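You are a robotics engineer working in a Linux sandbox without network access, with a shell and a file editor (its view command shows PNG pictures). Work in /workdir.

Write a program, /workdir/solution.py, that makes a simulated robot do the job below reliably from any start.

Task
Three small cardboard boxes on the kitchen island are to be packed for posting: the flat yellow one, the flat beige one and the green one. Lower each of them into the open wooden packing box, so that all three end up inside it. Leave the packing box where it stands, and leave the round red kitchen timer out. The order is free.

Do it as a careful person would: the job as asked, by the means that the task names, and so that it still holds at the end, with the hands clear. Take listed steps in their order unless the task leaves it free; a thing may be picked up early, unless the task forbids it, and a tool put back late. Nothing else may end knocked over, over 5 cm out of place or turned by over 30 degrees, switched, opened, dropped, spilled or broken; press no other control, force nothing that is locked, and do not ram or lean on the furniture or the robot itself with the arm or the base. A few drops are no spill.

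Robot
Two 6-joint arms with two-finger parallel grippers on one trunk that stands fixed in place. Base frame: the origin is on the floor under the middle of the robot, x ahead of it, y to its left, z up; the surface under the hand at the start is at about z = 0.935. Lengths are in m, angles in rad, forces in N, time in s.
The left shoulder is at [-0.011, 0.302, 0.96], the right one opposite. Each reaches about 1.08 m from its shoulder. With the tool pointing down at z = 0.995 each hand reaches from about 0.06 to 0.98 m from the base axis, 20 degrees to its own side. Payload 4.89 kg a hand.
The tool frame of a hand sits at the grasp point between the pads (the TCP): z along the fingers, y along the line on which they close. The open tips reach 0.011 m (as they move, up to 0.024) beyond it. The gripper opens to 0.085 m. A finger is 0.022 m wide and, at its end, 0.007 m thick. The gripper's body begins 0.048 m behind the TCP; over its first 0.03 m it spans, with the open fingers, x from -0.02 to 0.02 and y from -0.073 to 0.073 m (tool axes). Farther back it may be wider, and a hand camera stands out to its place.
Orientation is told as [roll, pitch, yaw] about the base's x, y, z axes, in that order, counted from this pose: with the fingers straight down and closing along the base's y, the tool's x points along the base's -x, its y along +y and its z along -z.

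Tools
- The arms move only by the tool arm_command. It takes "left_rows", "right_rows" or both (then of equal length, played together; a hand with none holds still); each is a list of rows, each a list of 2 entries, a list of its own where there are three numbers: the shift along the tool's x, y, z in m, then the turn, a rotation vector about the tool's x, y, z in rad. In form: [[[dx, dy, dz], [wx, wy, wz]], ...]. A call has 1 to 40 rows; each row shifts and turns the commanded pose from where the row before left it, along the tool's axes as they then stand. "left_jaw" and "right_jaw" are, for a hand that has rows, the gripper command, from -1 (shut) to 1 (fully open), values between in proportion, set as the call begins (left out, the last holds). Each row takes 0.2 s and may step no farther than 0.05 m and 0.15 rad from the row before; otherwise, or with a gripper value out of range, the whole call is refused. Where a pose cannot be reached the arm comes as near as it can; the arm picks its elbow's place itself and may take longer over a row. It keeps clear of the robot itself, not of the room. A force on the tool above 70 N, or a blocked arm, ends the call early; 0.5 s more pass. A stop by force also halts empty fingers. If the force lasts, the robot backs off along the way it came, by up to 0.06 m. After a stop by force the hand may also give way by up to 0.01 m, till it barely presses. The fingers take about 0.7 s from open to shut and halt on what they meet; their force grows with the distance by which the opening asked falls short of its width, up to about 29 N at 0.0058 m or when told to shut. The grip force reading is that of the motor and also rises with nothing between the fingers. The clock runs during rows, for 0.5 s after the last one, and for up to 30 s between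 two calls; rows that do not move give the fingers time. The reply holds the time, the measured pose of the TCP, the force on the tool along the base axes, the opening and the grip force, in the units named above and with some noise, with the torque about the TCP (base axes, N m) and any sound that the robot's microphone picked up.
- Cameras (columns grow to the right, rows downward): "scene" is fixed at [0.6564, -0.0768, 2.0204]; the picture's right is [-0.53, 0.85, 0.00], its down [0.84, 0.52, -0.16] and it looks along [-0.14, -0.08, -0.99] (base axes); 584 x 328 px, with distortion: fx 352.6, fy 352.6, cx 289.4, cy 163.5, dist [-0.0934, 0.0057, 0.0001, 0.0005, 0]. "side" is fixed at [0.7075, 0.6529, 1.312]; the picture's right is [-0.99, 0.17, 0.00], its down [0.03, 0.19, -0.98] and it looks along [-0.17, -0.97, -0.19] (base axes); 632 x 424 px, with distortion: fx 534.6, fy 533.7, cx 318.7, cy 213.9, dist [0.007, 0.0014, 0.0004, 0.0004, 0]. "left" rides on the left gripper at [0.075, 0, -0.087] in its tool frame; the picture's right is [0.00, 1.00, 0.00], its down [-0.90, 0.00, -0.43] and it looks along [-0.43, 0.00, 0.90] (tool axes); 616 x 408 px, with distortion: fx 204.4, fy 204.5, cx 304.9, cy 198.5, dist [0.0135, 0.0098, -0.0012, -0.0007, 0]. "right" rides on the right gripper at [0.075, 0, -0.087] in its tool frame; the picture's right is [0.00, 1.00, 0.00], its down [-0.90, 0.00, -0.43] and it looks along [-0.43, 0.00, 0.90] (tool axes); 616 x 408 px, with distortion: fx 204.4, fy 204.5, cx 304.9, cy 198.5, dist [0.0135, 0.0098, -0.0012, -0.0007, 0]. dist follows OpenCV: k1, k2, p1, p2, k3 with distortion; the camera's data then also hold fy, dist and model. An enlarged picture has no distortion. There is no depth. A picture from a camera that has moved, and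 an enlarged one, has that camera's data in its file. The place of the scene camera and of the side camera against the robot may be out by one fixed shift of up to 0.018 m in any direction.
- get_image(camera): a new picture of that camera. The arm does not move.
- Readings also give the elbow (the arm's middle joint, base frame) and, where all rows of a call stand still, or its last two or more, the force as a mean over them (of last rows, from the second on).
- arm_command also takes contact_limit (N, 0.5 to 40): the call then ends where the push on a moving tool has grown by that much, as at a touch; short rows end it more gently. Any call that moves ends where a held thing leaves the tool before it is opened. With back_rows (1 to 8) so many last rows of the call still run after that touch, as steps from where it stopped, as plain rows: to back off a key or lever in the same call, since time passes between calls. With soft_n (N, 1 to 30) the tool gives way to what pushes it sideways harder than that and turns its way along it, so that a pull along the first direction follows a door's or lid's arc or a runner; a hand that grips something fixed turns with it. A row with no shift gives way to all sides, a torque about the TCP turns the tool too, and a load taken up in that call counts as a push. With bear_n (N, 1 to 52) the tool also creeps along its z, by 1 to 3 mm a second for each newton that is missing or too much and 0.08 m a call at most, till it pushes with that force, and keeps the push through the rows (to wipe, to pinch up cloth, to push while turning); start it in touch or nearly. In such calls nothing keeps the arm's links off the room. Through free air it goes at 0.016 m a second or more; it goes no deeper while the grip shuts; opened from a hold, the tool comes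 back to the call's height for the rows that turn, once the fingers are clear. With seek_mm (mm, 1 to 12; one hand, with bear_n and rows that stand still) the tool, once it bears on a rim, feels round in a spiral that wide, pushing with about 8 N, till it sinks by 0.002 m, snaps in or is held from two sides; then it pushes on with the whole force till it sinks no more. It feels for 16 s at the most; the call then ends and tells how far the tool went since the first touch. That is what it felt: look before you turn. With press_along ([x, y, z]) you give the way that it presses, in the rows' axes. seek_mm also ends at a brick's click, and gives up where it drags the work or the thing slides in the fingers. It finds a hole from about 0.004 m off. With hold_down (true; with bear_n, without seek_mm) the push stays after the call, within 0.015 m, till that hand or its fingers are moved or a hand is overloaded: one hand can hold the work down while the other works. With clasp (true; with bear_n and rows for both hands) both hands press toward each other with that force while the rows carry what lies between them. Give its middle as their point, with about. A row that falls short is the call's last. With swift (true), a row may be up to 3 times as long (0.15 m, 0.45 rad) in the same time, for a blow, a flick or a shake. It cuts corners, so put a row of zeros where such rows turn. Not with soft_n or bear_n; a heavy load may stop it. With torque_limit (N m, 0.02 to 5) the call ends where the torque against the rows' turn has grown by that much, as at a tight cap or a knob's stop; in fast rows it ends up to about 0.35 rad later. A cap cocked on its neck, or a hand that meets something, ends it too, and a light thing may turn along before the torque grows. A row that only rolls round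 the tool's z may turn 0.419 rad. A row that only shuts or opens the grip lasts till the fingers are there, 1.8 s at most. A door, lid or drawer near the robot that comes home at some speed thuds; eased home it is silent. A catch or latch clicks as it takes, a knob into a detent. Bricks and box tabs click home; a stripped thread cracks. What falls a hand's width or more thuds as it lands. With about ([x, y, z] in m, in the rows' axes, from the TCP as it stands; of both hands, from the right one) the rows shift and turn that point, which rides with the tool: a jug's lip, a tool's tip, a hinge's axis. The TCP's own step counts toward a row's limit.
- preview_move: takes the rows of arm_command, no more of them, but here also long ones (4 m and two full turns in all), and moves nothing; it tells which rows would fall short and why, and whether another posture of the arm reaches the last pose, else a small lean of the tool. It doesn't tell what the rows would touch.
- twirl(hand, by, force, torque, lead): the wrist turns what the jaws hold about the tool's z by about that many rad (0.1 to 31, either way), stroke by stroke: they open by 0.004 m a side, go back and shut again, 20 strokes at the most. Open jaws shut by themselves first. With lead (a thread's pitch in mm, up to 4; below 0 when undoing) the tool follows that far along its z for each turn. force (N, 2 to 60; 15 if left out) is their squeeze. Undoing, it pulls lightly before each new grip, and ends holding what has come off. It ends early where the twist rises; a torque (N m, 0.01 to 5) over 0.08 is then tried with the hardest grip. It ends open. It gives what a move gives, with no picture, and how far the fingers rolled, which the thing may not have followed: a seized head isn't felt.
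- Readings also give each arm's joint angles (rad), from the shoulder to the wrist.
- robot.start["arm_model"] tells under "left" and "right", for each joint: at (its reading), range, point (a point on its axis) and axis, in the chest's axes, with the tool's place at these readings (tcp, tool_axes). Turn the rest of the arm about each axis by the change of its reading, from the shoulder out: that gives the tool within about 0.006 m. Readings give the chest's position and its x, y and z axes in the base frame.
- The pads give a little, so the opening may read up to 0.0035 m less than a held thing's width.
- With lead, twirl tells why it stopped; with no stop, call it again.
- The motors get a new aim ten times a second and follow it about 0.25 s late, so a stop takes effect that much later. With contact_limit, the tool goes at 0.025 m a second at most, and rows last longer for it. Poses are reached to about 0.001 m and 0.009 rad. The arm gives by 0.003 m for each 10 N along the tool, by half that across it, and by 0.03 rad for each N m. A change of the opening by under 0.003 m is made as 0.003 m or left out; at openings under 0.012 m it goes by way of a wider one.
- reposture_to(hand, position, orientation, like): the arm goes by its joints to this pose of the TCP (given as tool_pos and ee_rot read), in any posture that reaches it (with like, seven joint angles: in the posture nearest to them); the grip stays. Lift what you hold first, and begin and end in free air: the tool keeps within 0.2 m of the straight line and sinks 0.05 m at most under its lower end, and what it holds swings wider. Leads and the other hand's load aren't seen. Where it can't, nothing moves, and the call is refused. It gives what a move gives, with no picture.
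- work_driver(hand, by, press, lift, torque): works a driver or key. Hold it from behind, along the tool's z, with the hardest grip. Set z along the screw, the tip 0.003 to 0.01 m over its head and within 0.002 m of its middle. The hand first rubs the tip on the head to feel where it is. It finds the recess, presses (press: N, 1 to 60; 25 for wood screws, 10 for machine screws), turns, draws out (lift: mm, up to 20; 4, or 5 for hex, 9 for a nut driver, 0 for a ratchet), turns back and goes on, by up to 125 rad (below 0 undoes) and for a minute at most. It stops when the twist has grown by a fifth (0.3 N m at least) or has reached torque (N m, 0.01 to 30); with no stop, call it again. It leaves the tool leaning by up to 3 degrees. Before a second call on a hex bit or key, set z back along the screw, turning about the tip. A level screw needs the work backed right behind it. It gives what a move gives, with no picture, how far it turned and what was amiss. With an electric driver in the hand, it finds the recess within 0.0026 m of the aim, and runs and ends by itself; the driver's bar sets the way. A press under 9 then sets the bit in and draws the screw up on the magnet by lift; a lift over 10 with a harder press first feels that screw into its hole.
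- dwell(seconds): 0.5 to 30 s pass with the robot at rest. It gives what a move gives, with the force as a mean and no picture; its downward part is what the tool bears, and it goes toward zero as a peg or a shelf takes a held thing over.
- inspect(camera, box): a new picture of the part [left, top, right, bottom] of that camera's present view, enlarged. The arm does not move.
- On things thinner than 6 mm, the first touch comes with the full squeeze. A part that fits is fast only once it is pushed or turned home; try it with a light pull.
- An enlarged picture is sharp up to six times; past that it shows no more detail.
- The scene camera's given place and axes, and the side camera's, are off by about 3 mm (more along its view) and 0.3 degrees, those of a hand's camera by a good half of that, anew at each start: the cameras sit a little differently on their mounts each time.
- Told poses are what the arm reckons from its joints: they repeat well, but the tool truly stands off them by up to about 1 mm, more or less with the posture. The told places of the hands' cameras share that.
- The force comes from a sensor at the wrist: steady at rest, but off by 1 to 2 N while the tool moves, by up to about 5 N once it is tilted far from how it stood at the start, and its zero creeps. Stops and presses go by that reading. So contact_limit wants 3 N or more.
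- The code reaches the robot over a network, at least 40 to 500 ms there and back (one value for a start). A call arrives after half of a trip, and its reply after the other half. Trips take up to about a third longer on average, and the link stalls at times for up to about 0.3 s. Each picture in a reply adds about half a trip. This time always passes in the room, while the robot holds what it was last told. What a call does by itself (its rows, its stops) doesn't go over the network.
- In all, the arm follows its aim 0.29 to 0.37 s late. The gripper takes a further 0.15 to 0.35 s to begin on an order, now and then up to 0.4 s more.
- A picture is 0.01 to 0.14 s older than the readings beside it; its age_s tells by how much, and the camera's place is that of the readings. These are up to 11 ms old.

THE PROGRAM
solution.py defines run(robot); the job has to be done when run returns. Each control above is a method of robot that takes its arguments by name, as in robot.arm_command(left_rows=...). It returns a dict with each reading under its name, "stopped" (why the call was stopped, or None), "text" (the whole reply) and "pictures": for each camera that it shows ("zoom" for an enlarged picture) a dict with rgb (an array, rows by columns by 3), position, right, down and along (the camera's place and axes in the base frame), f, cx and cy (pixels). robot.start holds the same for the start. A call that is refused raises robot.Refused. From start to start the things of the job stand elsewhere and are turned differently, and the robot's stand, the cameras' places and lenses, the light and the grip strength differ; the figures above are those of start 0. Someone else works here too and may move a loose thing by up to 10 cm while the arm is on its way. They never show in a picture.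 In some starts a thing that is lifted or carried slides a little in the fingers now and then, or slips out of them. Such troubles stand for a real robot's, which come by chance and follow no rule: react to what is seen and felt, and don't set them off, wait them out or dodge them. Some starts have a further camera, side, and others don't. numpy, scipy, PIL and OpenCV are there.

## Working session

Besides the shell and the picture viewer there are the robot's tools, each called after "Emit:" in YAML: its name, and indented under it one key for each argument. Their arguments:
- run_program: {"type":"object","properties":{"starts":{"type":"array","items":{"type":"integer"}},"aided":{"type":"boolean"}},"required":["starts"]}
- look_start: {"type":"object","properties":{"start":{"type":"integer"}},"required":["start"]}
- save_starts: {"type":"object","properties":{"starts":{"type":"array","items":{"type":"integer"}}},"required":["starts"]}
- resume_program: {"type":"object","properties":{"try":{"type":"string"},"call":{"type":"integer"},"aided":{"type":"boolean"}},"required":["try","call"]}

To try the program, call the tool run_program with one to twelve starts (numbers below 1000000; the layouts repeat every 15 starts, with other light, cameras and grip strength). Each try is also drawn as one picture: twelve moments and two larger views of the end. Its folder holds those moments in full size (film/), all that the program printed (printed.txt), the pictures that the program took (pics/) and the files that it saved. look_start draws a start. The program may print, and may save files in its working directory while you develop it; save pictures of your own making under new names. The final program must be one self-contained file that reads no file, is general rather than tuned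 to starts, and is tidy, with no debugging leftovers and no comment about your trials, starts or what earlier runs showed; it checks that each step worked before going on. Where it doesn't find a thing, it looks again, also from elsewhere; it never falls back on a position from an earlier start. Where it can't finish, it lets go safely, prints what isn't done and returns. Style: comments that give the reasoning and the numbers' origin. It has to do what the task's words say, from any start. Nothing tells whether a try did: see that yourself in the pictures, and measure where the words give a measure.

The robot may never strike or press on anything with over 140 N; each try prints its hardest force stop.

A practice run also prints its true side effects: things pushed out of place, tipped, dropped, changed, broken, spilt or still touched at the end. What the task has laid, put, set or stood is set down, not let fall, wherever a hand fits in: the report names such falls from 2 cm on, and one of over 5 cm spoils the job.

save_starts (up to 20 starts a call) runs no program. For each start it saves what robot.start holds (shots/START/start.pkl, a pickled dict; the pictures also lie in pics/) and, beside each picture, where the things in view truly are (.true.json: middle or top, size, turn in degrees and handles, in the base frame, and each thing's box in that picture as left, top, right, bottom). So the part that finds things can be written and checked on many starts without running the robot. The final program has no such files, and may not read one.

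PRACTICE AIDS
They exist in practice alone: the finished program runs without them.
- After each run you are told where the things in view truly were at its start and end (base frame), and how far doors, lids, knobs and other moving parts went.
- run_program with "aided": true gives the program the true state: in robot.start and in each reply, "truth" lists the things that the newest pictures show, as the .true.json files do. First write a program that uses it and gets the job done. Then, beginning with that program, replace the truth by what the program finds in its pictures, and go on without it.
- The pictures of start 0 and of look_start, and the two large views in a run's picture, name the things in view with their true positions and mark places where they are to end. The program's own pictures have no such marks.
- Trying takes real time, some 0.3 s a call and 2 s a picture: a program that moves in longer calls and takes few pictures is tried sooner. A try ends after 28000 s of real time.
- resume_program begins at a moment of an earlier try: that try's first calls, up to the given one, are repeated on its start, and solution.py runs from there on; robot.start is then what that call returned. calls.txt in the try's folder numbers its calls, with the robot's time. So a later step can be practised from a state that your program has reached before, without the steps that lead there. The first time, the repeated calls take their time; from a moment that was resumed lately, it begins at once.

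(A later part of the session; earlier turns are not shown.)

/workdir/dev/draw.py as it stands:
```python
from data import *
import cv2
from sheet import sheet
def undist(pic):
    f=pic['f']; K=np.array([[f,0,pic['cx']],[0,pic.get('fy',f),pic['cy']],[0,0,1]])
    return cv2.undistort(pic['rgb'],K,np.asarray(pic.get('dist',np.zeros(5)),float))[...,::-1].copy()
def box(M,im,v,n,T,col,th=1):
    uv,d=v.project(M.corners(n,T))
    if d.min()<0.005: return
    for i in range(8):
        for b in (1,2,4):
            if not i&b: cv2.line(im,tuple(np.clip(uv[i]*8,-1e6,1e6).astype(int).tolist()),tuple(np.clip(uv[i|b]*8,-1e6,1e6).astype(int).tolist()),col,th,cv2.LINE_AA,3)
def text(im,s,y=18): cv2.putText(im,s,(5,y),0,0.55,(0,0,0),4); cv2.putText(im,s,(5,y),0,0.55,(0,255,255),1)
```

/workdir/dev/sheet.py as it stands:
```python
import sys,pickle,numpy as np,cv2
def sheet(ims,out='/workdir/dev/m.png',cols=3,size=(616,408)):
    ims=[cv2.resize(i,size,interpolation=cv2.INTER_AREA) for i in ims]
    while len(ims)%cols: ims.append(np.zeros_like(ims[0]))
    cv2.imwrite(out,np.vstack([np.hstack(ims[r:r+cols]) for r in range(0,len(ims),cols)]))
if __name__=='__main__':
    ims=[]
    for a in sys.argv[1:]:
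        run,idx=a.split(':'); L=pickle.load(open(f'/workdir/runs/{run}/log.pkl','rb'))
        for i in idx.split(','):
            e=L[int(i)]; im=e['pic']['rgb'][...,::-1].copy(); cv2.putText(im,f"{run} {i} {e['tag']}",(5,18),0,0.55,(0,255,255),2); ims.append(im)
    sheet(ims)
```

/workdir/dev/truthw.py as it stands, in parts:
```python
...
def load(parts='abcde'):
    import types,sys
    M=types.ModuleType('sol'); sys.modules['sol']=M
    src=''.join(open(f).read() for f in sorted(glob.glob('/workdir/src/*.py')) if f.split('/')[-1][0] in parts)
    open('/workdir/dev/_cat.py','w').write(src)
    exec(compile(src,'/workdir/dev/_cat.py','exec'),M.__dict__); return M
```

```bash
cd /workdir/dev; python3 tscene.py scene $(seq 0 19); cd ..; grep -h -A1 -B2 SETBACK runs/00[4-9]_start*/printed.txt | cut -c1-330 | head -120
```

```text
0 c 16mm  -1° e0.60 c0.98/0.37,0.53 | y  4mm  -0° e0.71 c0.93/- | b  4mm   0° e0.62 c0.96/0.62,0.96 | g  3mm   0° e0.69 c0.83/- 0.9s
1 c 16mm  -0° e0.59 c0.98/0.30,0.48 | y  2mm   0° e0.74 c0.91/- | b  2mm  -2° e0.60 c0.90/0.73,0.48 | g  2mm   0° e0.69 c0.84/- 0.9s
2 c 18mm  -0° e0.66 c0.97/0.53,0.65 | y  1mm  -1° e0.72 c0.74/- | b  3mm  -1° e0.63 c0.94/0.59,0.65 | g  6mm  -0° e0.68 c0.86/- 0.9s
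3 c 12mm   1° e0.58 c0.97/0.53,0.63 | y  3mm  -1° e0.71 c0.78/- | b  8mm   1° e0.62 c0.96/0.62,0.96 | g  2mm   1° e0.62 c0.66/0.63,0.63 1.0s
4 c  2mm  -0° e0.60 c0.98/0.39,0.43 | y  2mm   0° e0.70 c0.88/0.68,0.25 | b  2mm   2° e0.61 c0.96/0.55,0.80 | g  3mm   1° e0.69 c0.91/- 1.1s
5 c  9mm  -0° e0.68 c0.98/0.48,0.62 | y  2mm   1° e0.69 c0.88/- | b  4mm  -2° e0.61 c0.96/0.61,0.96 | g  5mm  -4° e0.67 c0.78/- 0.9s
6 c  6mm   0° e0.66 c0.98/0.53,0.64 | y  4mm   1° e0.70 c0.89/- | b  3mm  -1° e0.63 c0.96/0.63,0.96 | g  7mm   2° e0.67 c0.75/- 0.9s
7 c 14mm   0° e0.70 c0.98/0.62,0.63 | y  2mm   1° e0.71 c0.85/- | b  3mm  -0° e0.62 c0.96/0.70,0.53 | g  5mm  -4° e0.64 c0.68/- 0.8s
8 c 22mm  -1° e0.63 c0.98/0.37,0.49 | y  5mm  -1° e0.71 c0.94/- | b  4mm   0° e0.61 c0.94/0.70,0.55 | g  2mm  -2° e0.70 c0.77/- 0.9s
9 c  4mm  -0° e0.73 c0.98/0.38,0.39 | y  3mm   1° e0.70 c0.76/0.67,0.19 | b  3mm  -0° e0.68 c0.94/0.70,0.44 | g  4mm  -1° e0.69 c0.86/- 1.0s
10 c 10mm  -1° e0.63 c0.96/0.37,0.51 | y  3mm   2° e0.73 c0.88/- | b  5mm  -0° e0.64 c0.95/0.71,0.53 | g  4mm  -0° e0.63 c0.73/- 0.8s
11 c 12mm   1° e0.66 c0.98/0.54,0.60 | y  3mm   0° e0.67 c0.88/0.65,0.19 | b  4mm   1° e0.65 c0.95/0.66,0.37 | g  2mm   0° e0.65 c0.75/- 1.0s
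12 c 10mm   0° e0.60 c0.98/0.30,0.55 | y  2mm  -0° e0.70 c0.94/- | b  2mm   0° e0.62 c0.96/0.69,0.53 | g  2mm   1° e0.64 c0.81/- 0.8s
13 c 11mm   1° e0.65 c0.98/0.53,0.72 | y  2mm  -1° e0.70 c0.94/0.61,0.07 | b  3mm   0° e0.63 c0.95/0.70,0.52 | g  3mm   0° e0.72 c0.89/- 0.9s
14 c  4mm   0° e0.56 c0.97/0.46,0.60 | y  4mm  -2° e0.70 c0.93/- | b  5mm  -1° e0.62 c0.95/0.69,0.51 | g  4mm  -1° e0.73 c0.92/- 0.9s
15 c 11mm   0° e0.71 c0.98/0.51,0.61 | y  3mm  -1° e0.71 c0.90/0.61,0.14 | b  4mm   0° e0.65 c0.96/0.65,0.95 | g  3mm   1° e0.74 c0.87/- 1.0s
16 c  8mm  -0° e0.66 c0.98/0.42,0.47 | y  3mm   0° e0.71 c0.87/- | b  3mm  -1° e0.58 c0.96/0.69,0.49 | g  0mm   2° e0.63 c0.71/- 0.9s
17 c 14mm   1° e0.62 c0.98/0.40,0.47 | y  3mm   1° e0.72 c0.93/0.53,0.12 | b  4mm   1° e0.61 c0.96/0.61,0.96 | g  1mm  -0° e0.70 c0.82/- 1.0s
18 c 14mm   0° e0.56 c0.97/0.50,0.64 | y  1mm  -0° e0.71 c0.85/- | b  3mm  -0° e0.64 c0.93/0.63,0.78 | g  3mm   3° e0.66 c0.75/- 0.8s
19 c 12mm  -0° e0.66 c0.98/0.40,0.49 | y  2mm   0° e0.68 c0.83/0.67,0.17 | b  3mm   1° e0.59 c0.95/0.59,0.95 | g  4mm   2° e0.66 c0.81/- 0.9s
   truth 19.0 held yellow yellow [0.589, -0.257, 0.979] -122.0 0 [0.06, 0.084, 0.022] [0.968, 0.99]
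      in hand [-0.0003  0.0003  0.0131] planned [0.    0.    0.012] w 0.0569
SETBACK stopped in row 11 (right hand): the held thing left the tool; the commanded pose is now the measured one
   truth 27.0 survey yellow [0.73, -0.225, 0.946] -154.0 0 [0.06, 0.084, 0.022] [0.935, 0.957]
--
   truth 5.9 survey green [0.559, 0.395, 0.971] 64.0 0 [0.088, 0.024, 0.072] [0.935, 1.007]
gripped yellow 0.0496 38.1
SETBACK missed
   truth 20.9 survey yellow [0.458, 0.22, 0.946] 144.0 0 [0.06, 0.084, 0.022] [0.935, 0.957]
   truth 26.4 look yellow timer [0.83, 0.434, 0.952] -90.0 0 [0.062, 0.062, 0.034] [0.935, 0.969]
gripped yellow 0.0484 37.6
SETBACK missed
   truth 35.6 survey yellow [0.438, 0.284, 0.946] 137.0 0 [0.06, 0.084, 0.022] [0.935, 0.957]
gripped yellow 0.0468 39.8
SETBACK missed
   truth 49.3 survey yellow [0.426, 0.316, 0.946] 129.0 0 [0.06, 0.084, 0.022] [0.935, 0.957]
gripped yellow 0.0465 40.5
SETBACK missed
   truth 62.6 survey yellow [0.417, 0.353, 0.946] 124.0 0 [0.06, 0.084, 0.022] [0.935, 0.957]
gripped yellow 0.0459 41.9
SETBACK missed
   truth 75.7 survey yellow [0.408, 0.387, 0.946] 120.0 0 [0.06, 0.084, 0.022] [0.935, 0.957]
gripped yellow 0.0456 42.0
SETBACK missed
   truth 88.7 survey yellow [-0.085, 0.604, 0.024] 57.0 90 [0.06, 0.084, 0.022] [-0.006, 0.054]
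SETBACK no way to move the yellow carton
SETBACK no way to move the yellow carton
SETBACK no way to move the yellow carton
SETBACK no way to move the yellow carton
--
   truth 6.4 survey green [0.46, 0.394, 0.971] -140.0 0 [0.088, 0.024, 0.072] [0.935, 1.007]
gripped yellow 0.0539 30.3
SETBACK missed
   truth 23.4 survey yellow [0.4, -0.195, 0.946] 84.0 0 [0.06, 0.084, 0.022] [0.935, 0.957]
gripped yellow 0.0519 31.8
SETBACK missed
   truth 37.3 survey yellow [0.395, -0.234, 0.946] 83.0 0 [0.06, 0.084, 0.022] [0.935, 0.957]
gripped yellow 0.0513 33.4
SETBACK missed
   truth 51.5 survey yellow [0.387, -0.282, 0.946] 84.0 0 [0.06, 0.084, 0.022] [0.935, 0.957]
gripped yellow 0.0508 33.7
SETBACK missed
   truth 64.9 survey yellow [0.384, -0.319, 0.946] 77.0 0 [0.06, 0.084, 0.022] [0.935, 0.957]
gripped yellow 0.0508 34.4
SETBACK missed
   truth 78.2 survey yellow [0.375, -0.381, 0.946] 76.0 0 [0.06, 0.084, 0.022] [0.935, 0.957]
gripped yellow 0.0504 34.0
SETBACK missed
   truth 90.6 survey yellow [0.37, -0.413, 0.946] 78.0 0 [0.06, 0.084, 0.022] [0.935, 0.957]
gripped yellow 0.0504 34.1
SETBACK missed
   truth 102.5 survey yellow [0.369, -0.406, 0.946] -93.0 180 [0.06, 0.084, 0.022] [0.935, 0.957]
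gripped yellow 0.0504 34.7
SETBACK missed
   truth 114.6 survey yellow [0.365, -0.403, 0.946] 88.0 0 [0.06, 0.084, 0.022] [0.935, 0.957]
gripped yellow 0.0504 34.2
SETBACK missed
   truth 126.9 survey yellow [0.131, -0.288, 0.011] 77.0 180 [0.06, 0.084, 0.022] [0.0, 0.022]
SETBACK no way to move the yellow carton
--
   truth 11.7 look yellow timer [0.88, 0.134, 0.952] -90.0 0 [0.062, 0.062, 0.034] [0.935, 0.969]
gripped yellow 0.0512 25.4
SETBACK missed
   truth 23.3 survey yellow [0.611, -0.166, 0.946] -150.0 0 [0.06, 0.084, 0.022] [0.935, 0.957]
gripped yellow 0.0488 27.4
SETBACK missed
   truth 39.6 survey yellow [0.583, -0.213, 0.946] -163.0 0 [0.06, 0.084, 0.022] [0.935, 0.957]
gripped yellow 0.048 29.0
SETBACK missed
   truth 55.6 survey yellow [0.558, -0.254, 0.946] -171.0 0 [0.06, 0.084, 0.022] [0.935, 0.957]
gripped yellow 0.0472 30.0
SETBACK missed
   truth 71.3 survey yellow [0.536, -0.291, 0.946] 179.0 0 [0.06, 0.084, 0.022] [0.935, 0.957]
gripped yellow 0.0472 29.9
SETBACK missed
   truth 86.6 survey yellow [0.506, -0.336, 0.946] 170.0 0 [0.06, 0.084, 0.022] [0.935, 0.957]
gripped yellow 0.0464 28.7
SETBACK missed
   truth 101.4 survey yellow [0.485, -0.364, 0.946] 171.0 0 [0.06, 0.084, 0.022] [0.935, 0.957]
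gripped yellow 0.046 29.5
SETBACK missed
   truth 116.0 survey yellow [0.489, -0.382, 0.946] 169.0 0 [0.06, 0.084, 0.022] [0.935, 0.957]
gripped yellow 0.046 30.0
SETBACK missed
   truth 131.0 survey yellow [0.463, -0.422, 0.946] 152.0 0 [0.06, 0.084, 0.022] [0.935, 0.957]
gripped yellow 0.046 30.9
SETBACK missed
   truth 144.6 survey yellow [-0.039, -0.275, 0.042] 34.0 90 [0.06, 0.084, 0.022] [0.0, 0.084]
SETBACK no way to move the yellow carton
--
down beige None  the force on the tool changed [-0.      0.001  -0.0002]
gripped green 0.0232 12.1
SETBACK 88.1 stopped in row 4 (left hand): the held thing left the tool; the commanded pose is now the measured one [(array([0.8475, 0.3612, 1.1317]), 0.0205, 0.0), (array([ 0.3314, -0.6206,  1.2504]), 0.0853, 0.2)] stopped in row 4 (left hand): the held thing left the tool; the commanded pose is now the measured one
   truth 89.9 look dropped green [0.856, 0.384, 0.971] 11.0 0 [0.088, 0.024, 0.072] [0.935, 1.007]
--
down beige None  the force on the tool changed [ 0.0002 -0.0001 -0.0008]
gripped green 0.0237 10.9
SETBACK 80.8 stopped in row 3 (left hand): the held thing left the tool; the commanded pose is now the measured one [(array([0.3921, 0.3927, 1.0458]), 0.0198, 0.1), (array([ 0.3298, -0.6198,  1.2506]), 0.0851, 0.0)] stopped in row 3 (left hand): the held thing left the tool; the commanded pose is now the measured one
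gripped green 0.0237 11.4
--
      in hand [-0.0003  0.0004  0.0128] planned [-0.0002  0.      0.0148] w 0.0597
gripped beige 0.0597 5.4
SETBACK 55.4 stopped in row 8 (right hand): the held thing left the tool; the commanded pose is now the measured one [(array([0.3289, 0.6206, 1.2494]), 0.0852, 0.1), (array([ 0.7411, -0.3055,  1.0801]), 0.0564, 0.1)] stopped in row 8 (right hand): the held thing left the tool; the commanded pose is now the measured one
   truth 58.3 look dropped beige [0.698, -0.329, 0.946] 114.0 0 [0.06, 0.084, 0.022] [0.935, 0.957]
gripped beige 0.0597 4.8
SETBACK 82.9 stopped in row 18 (right hand): the held thing left the tool; the commanded pose is now the measured one [(array([0.3292, 0.6205, 1.2494]), 0.0852, 0.0), (array([ 0.8369, -0.2589,  1.0812]), 0.0555, 0.0)] stopped in row 18 (right hand): the held thing left the tool; the commanded pose is now the measured one
   truth 85.8 look dropped beige [0.8, -0.313, 0.946] -15.0 0 [0.06, 0.084, 0.022] [0.935, 0.957]
--
down beige None  the force on the tool changed [-0.0001 -0.0002 -0.0004]
gripped green 0.0237 6.4
SETBACK 141.9 stopped in row 5 (right hand): the held thing left the tool; the commanded pose is now the measured one [(array([0.3291, 0.6206, 1.2493]), 0.0852, 0.1), (array([ 0.5334, -0.0642,  1.1316]), 0.0201, 0.1)] stopped in row 5 (right hand): the held thing left the tool; the commanded pose is now the measured one
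   truth 144.2 look dropped green [0.483, -0.084, 0.947] 110.0 90 [0.088, 0.024, 0.072] [0.935, 0.959]
--
   truth 161.8 held green green [0.482, -0.084, 0.947] 110.0 90 [0.088, 0.024, 0.072] [0.935, 0.959]
   truth 163.8 held green green [0.482, -0.084, 0.981] 110.0 90 [0.088, 0.024, 0.072] [0.968, 0.993]
SETBACK 166.6 stopped in row 8 (right hand): the held thing left the tool; the commanded pose is now the measured one [(array([0.3294, 0.6205, 1.2493]), 0.0852, 0.1), (array([ 0.6053, -0.1251,  1.0778]), 0.0684, 0.0)] stopped in row 8 (right hand): the held thing left the tool; the commanded pose is now the measured one
   truth 169.5 look dropped green [0.552, -0.105, 0.947] 101.0 90 [0.088, 0.024, 0.072] [0.935, 0.959]
--
   truth 186.9 held green green [0.551, -0.106, 0.947] 101.0 90 [0.088, 0.024, 0.072] [0.935, 0.959]
   truth 188.8 held green green [0.552, -0.105, 0.981] 101.0 90 [0.088, 0.024, 0.072] [0.969, 0.994]
```

```bash
cd /workdir; grep -l " 180 \[" runs/*/printed.txt; ls runs/005_start7 runs/006_start7; cd dev; python3 - <<'E'
from draw import *
ims=[]
for run in sorted(glob.glob('/workdir/runs/00[5-7]*')):
    try: L=pickle.load(open(run+'/log.pkl','rb'))
    except Exception as x: print(run,x); continue
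    for k,e in enumerate(L):
        for t in e.get('truth') or []:
            if t['name']=='seed box' and t['tilt']>80 and t['centre'][2]>0.9 and e['cam']!='scene':
                im=e['pic']['rgb'][...,::-1].copy(); text(im,f"{run[-12:]} {k} {e['tag']} {t['tilt']}"); ims.append(im)
print(len(ims)); 
if ims: sheet(ims[:6])
E
```

```text
runs/004_start2/printed.txt
runs/005_start7:
calls.txt
film
film.png
pics
printed.txt
solution.py

runs/006_start7:
calls.txt
film
film.png
pics
printed.txt
solution.py
/workdir/runs/005_start1 [Errno 2] No such file or directory: '/workdir/runs/005_start1/log.pkl'
/workdir/runs/005_start11 [Errno 2] No such file or directory: '/workdir/runs/005_start11/log.pkl'
/workdir/runs/005_start5 [Errno 2] No such file or directory: '/workdir/runs/005_start5/log.pkl'
/workdir/runs/005_start7 [Errno 2] No such file or directory: '/workdir/runs/005_start7/log.pkl'
/workdir/runs/006_start11 [Errno 2] No such file or directory: '/workdir/runs/006_start11/log.pkl'
/workdir/runs/006_start7 [Errno 2] No such file or directory: '/workdir/runs/006_start7/log.pkl'
/workdir/runs/007_start11 [Errno 2] No such file or directory: '/workdir/runs/007_start11/log.pkl'
/workdir/runs/007_start22 [Errno 2] No such file or directory: '/workdir/runs/007_start22/log.pkl'
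/workdir/runs/007_start7 [Errno 2] No such file or directory: '/workdir/runs/007_start7/log.pkl'
0
```

View /workdir/dev/m.png

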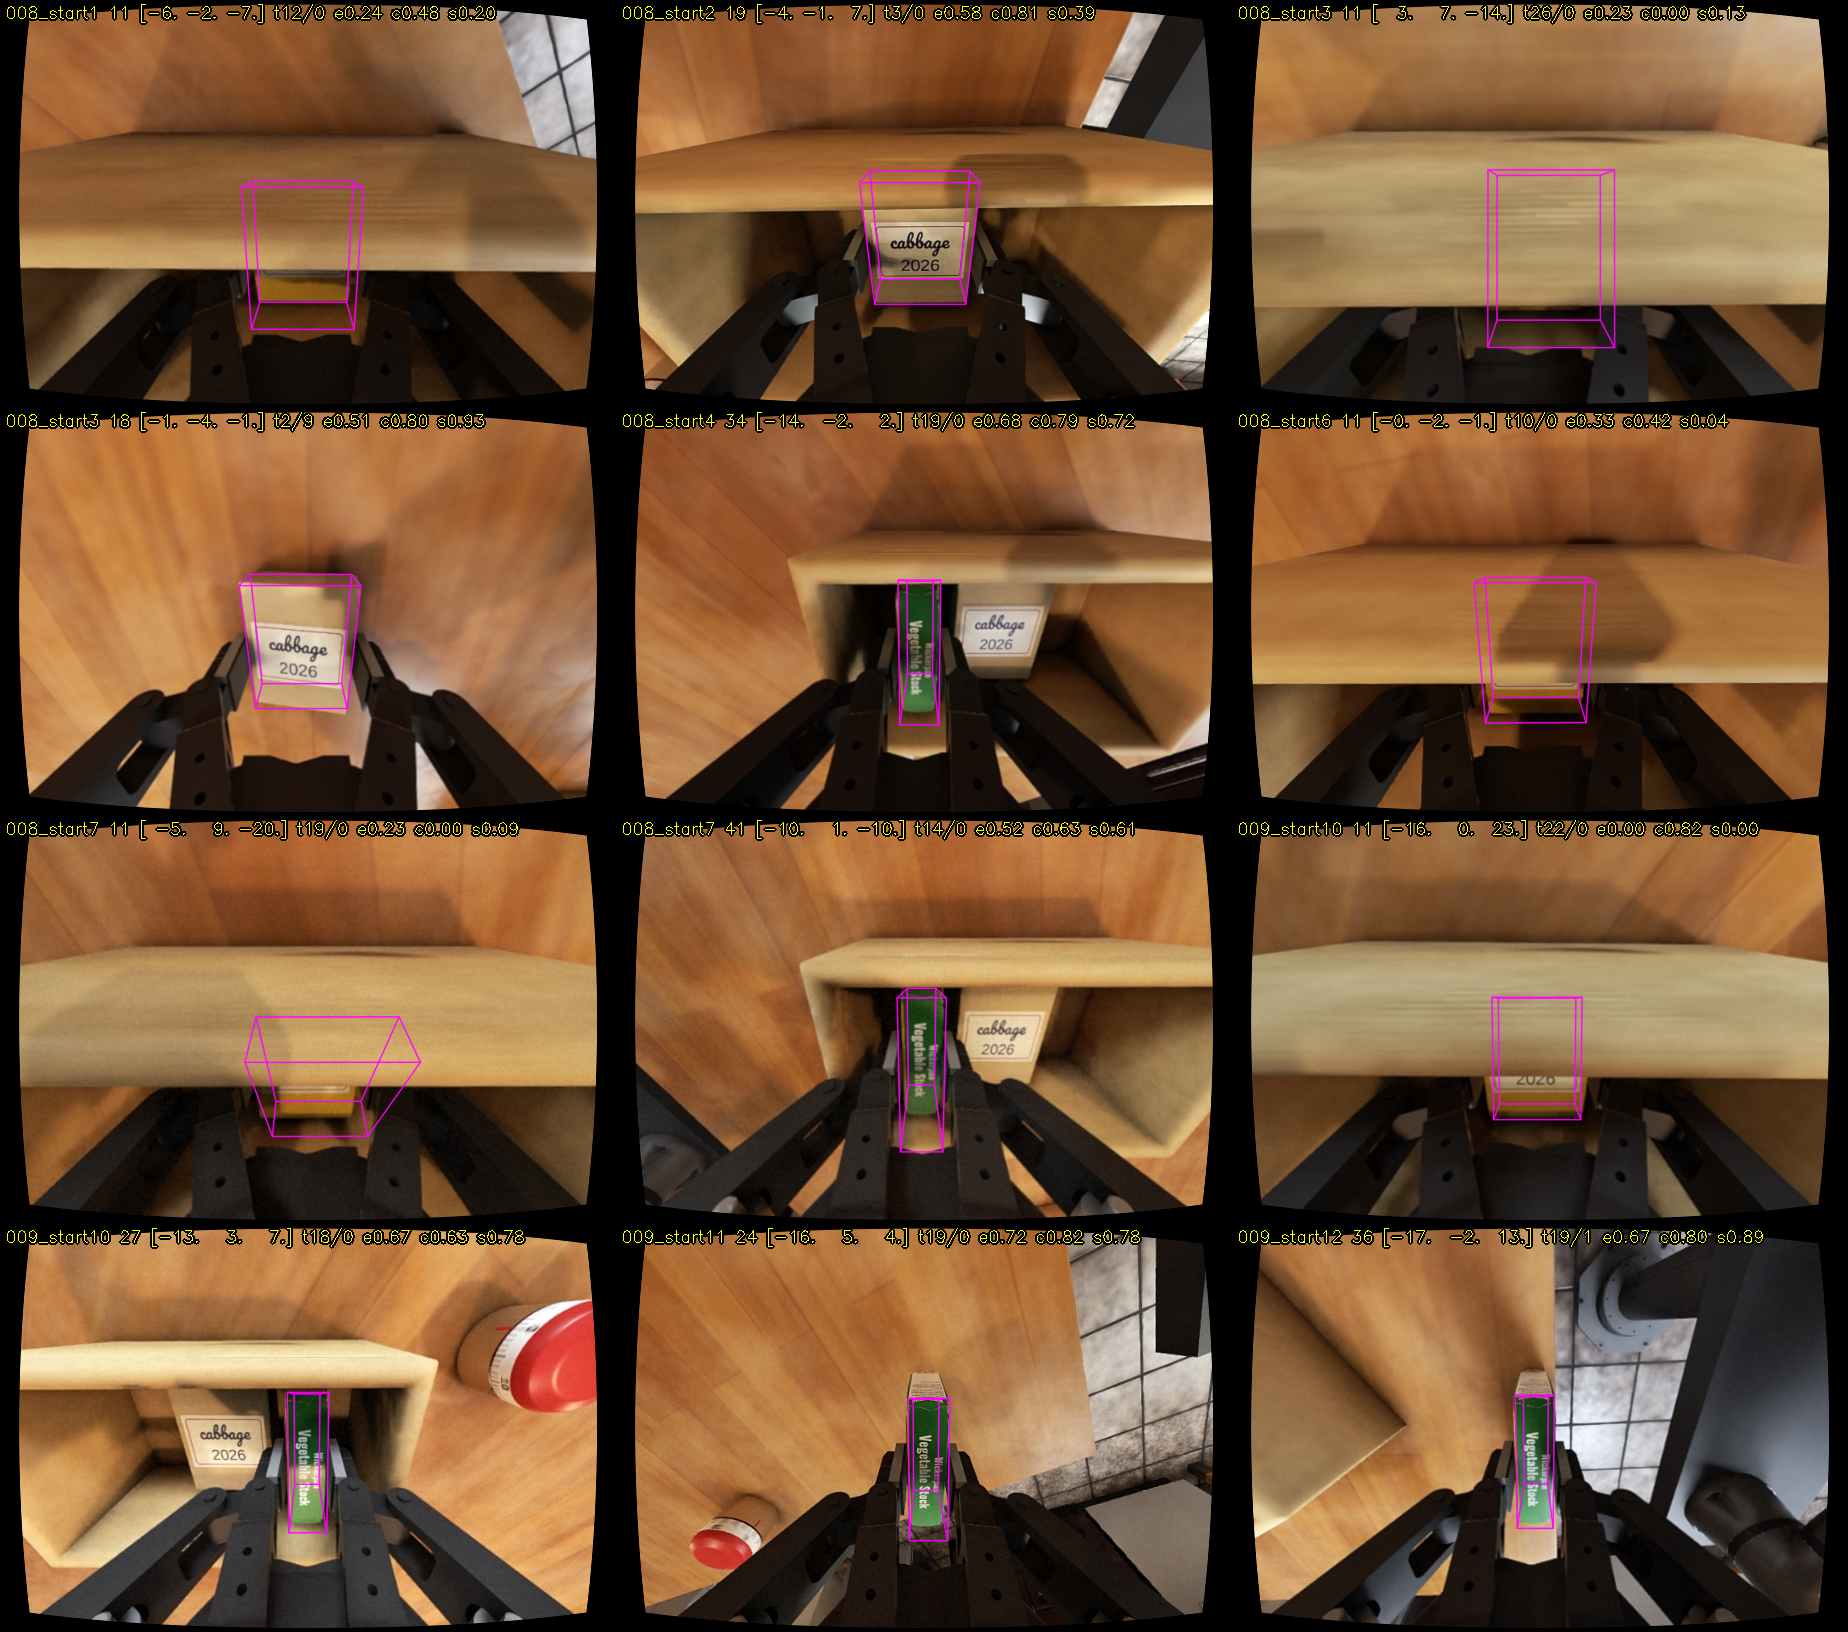

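```bash
cd /workdir; ls runs/004_start2/pics | head -60 | tr '\n' ' '; python3 - <<'E'
import cv2,glob,json,numpy as np
fs=sorted(glob.glob('runs/004_start2/pics/*scene*.png')); ims=[]
for f in fs:
    j=json.load(open(f[:-4]+'.json')); im=cv2.imread(f)
    d=np.array([0.369,-0.406,0.957])-j['position']; u=int(j['cx']+j['f']*(d@j['right'])/(d@j['along'])); v=int(j['cy']+j['f']*(d@j['down'])/(d@j['along']))
    ims.append(cv2.resize(im[max(0,v-30):v+30,u-30:u+30],(240,240),interpolation=cv2.INTER_CUBIC))
while len(ims)%6: ims.append(ims[0]*0)
cv2.imwrite('dev/m.png',np.vstack([np.hstack(ims[i:i+6]) for i in range(0,len(ims),6)]))
E
```

```text
000_left.json 000_left.png 000_right.json 000_right.png 000_scene.json 000_scene.png 000_side.json 000_side.png 004_scene.json 004_scene.png 007_right.json 007_right.png 009_right.json 009_right.png 015_scene.json 015_scene.png 017_right.json 017_right.png 019_right.json 019_right.png 026_scene.json 026_scene.png 028_right.json 028_right.png 030_right.json 030_right.png 037_scene.json 037_scene.png 039_right.json 039_right.png 041_right.json 041_right.png 048_scene.json 048_scene.png 050_right.json 050_right.png 052_right.json 052_right.png 059_scene.json 059_scene.png 061_right.json 061_right.png 063_right.json 063_right.png 070_scene.json 070_scene.png 072_right.json 072_right.png 074_right.json 074_right.png 081_scene.json 081_scene.png 083_right.json 083_right.png 085_right.json 085_right.png 091_scene.json 091_scene.png 093_right.json 093_right.png 
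```

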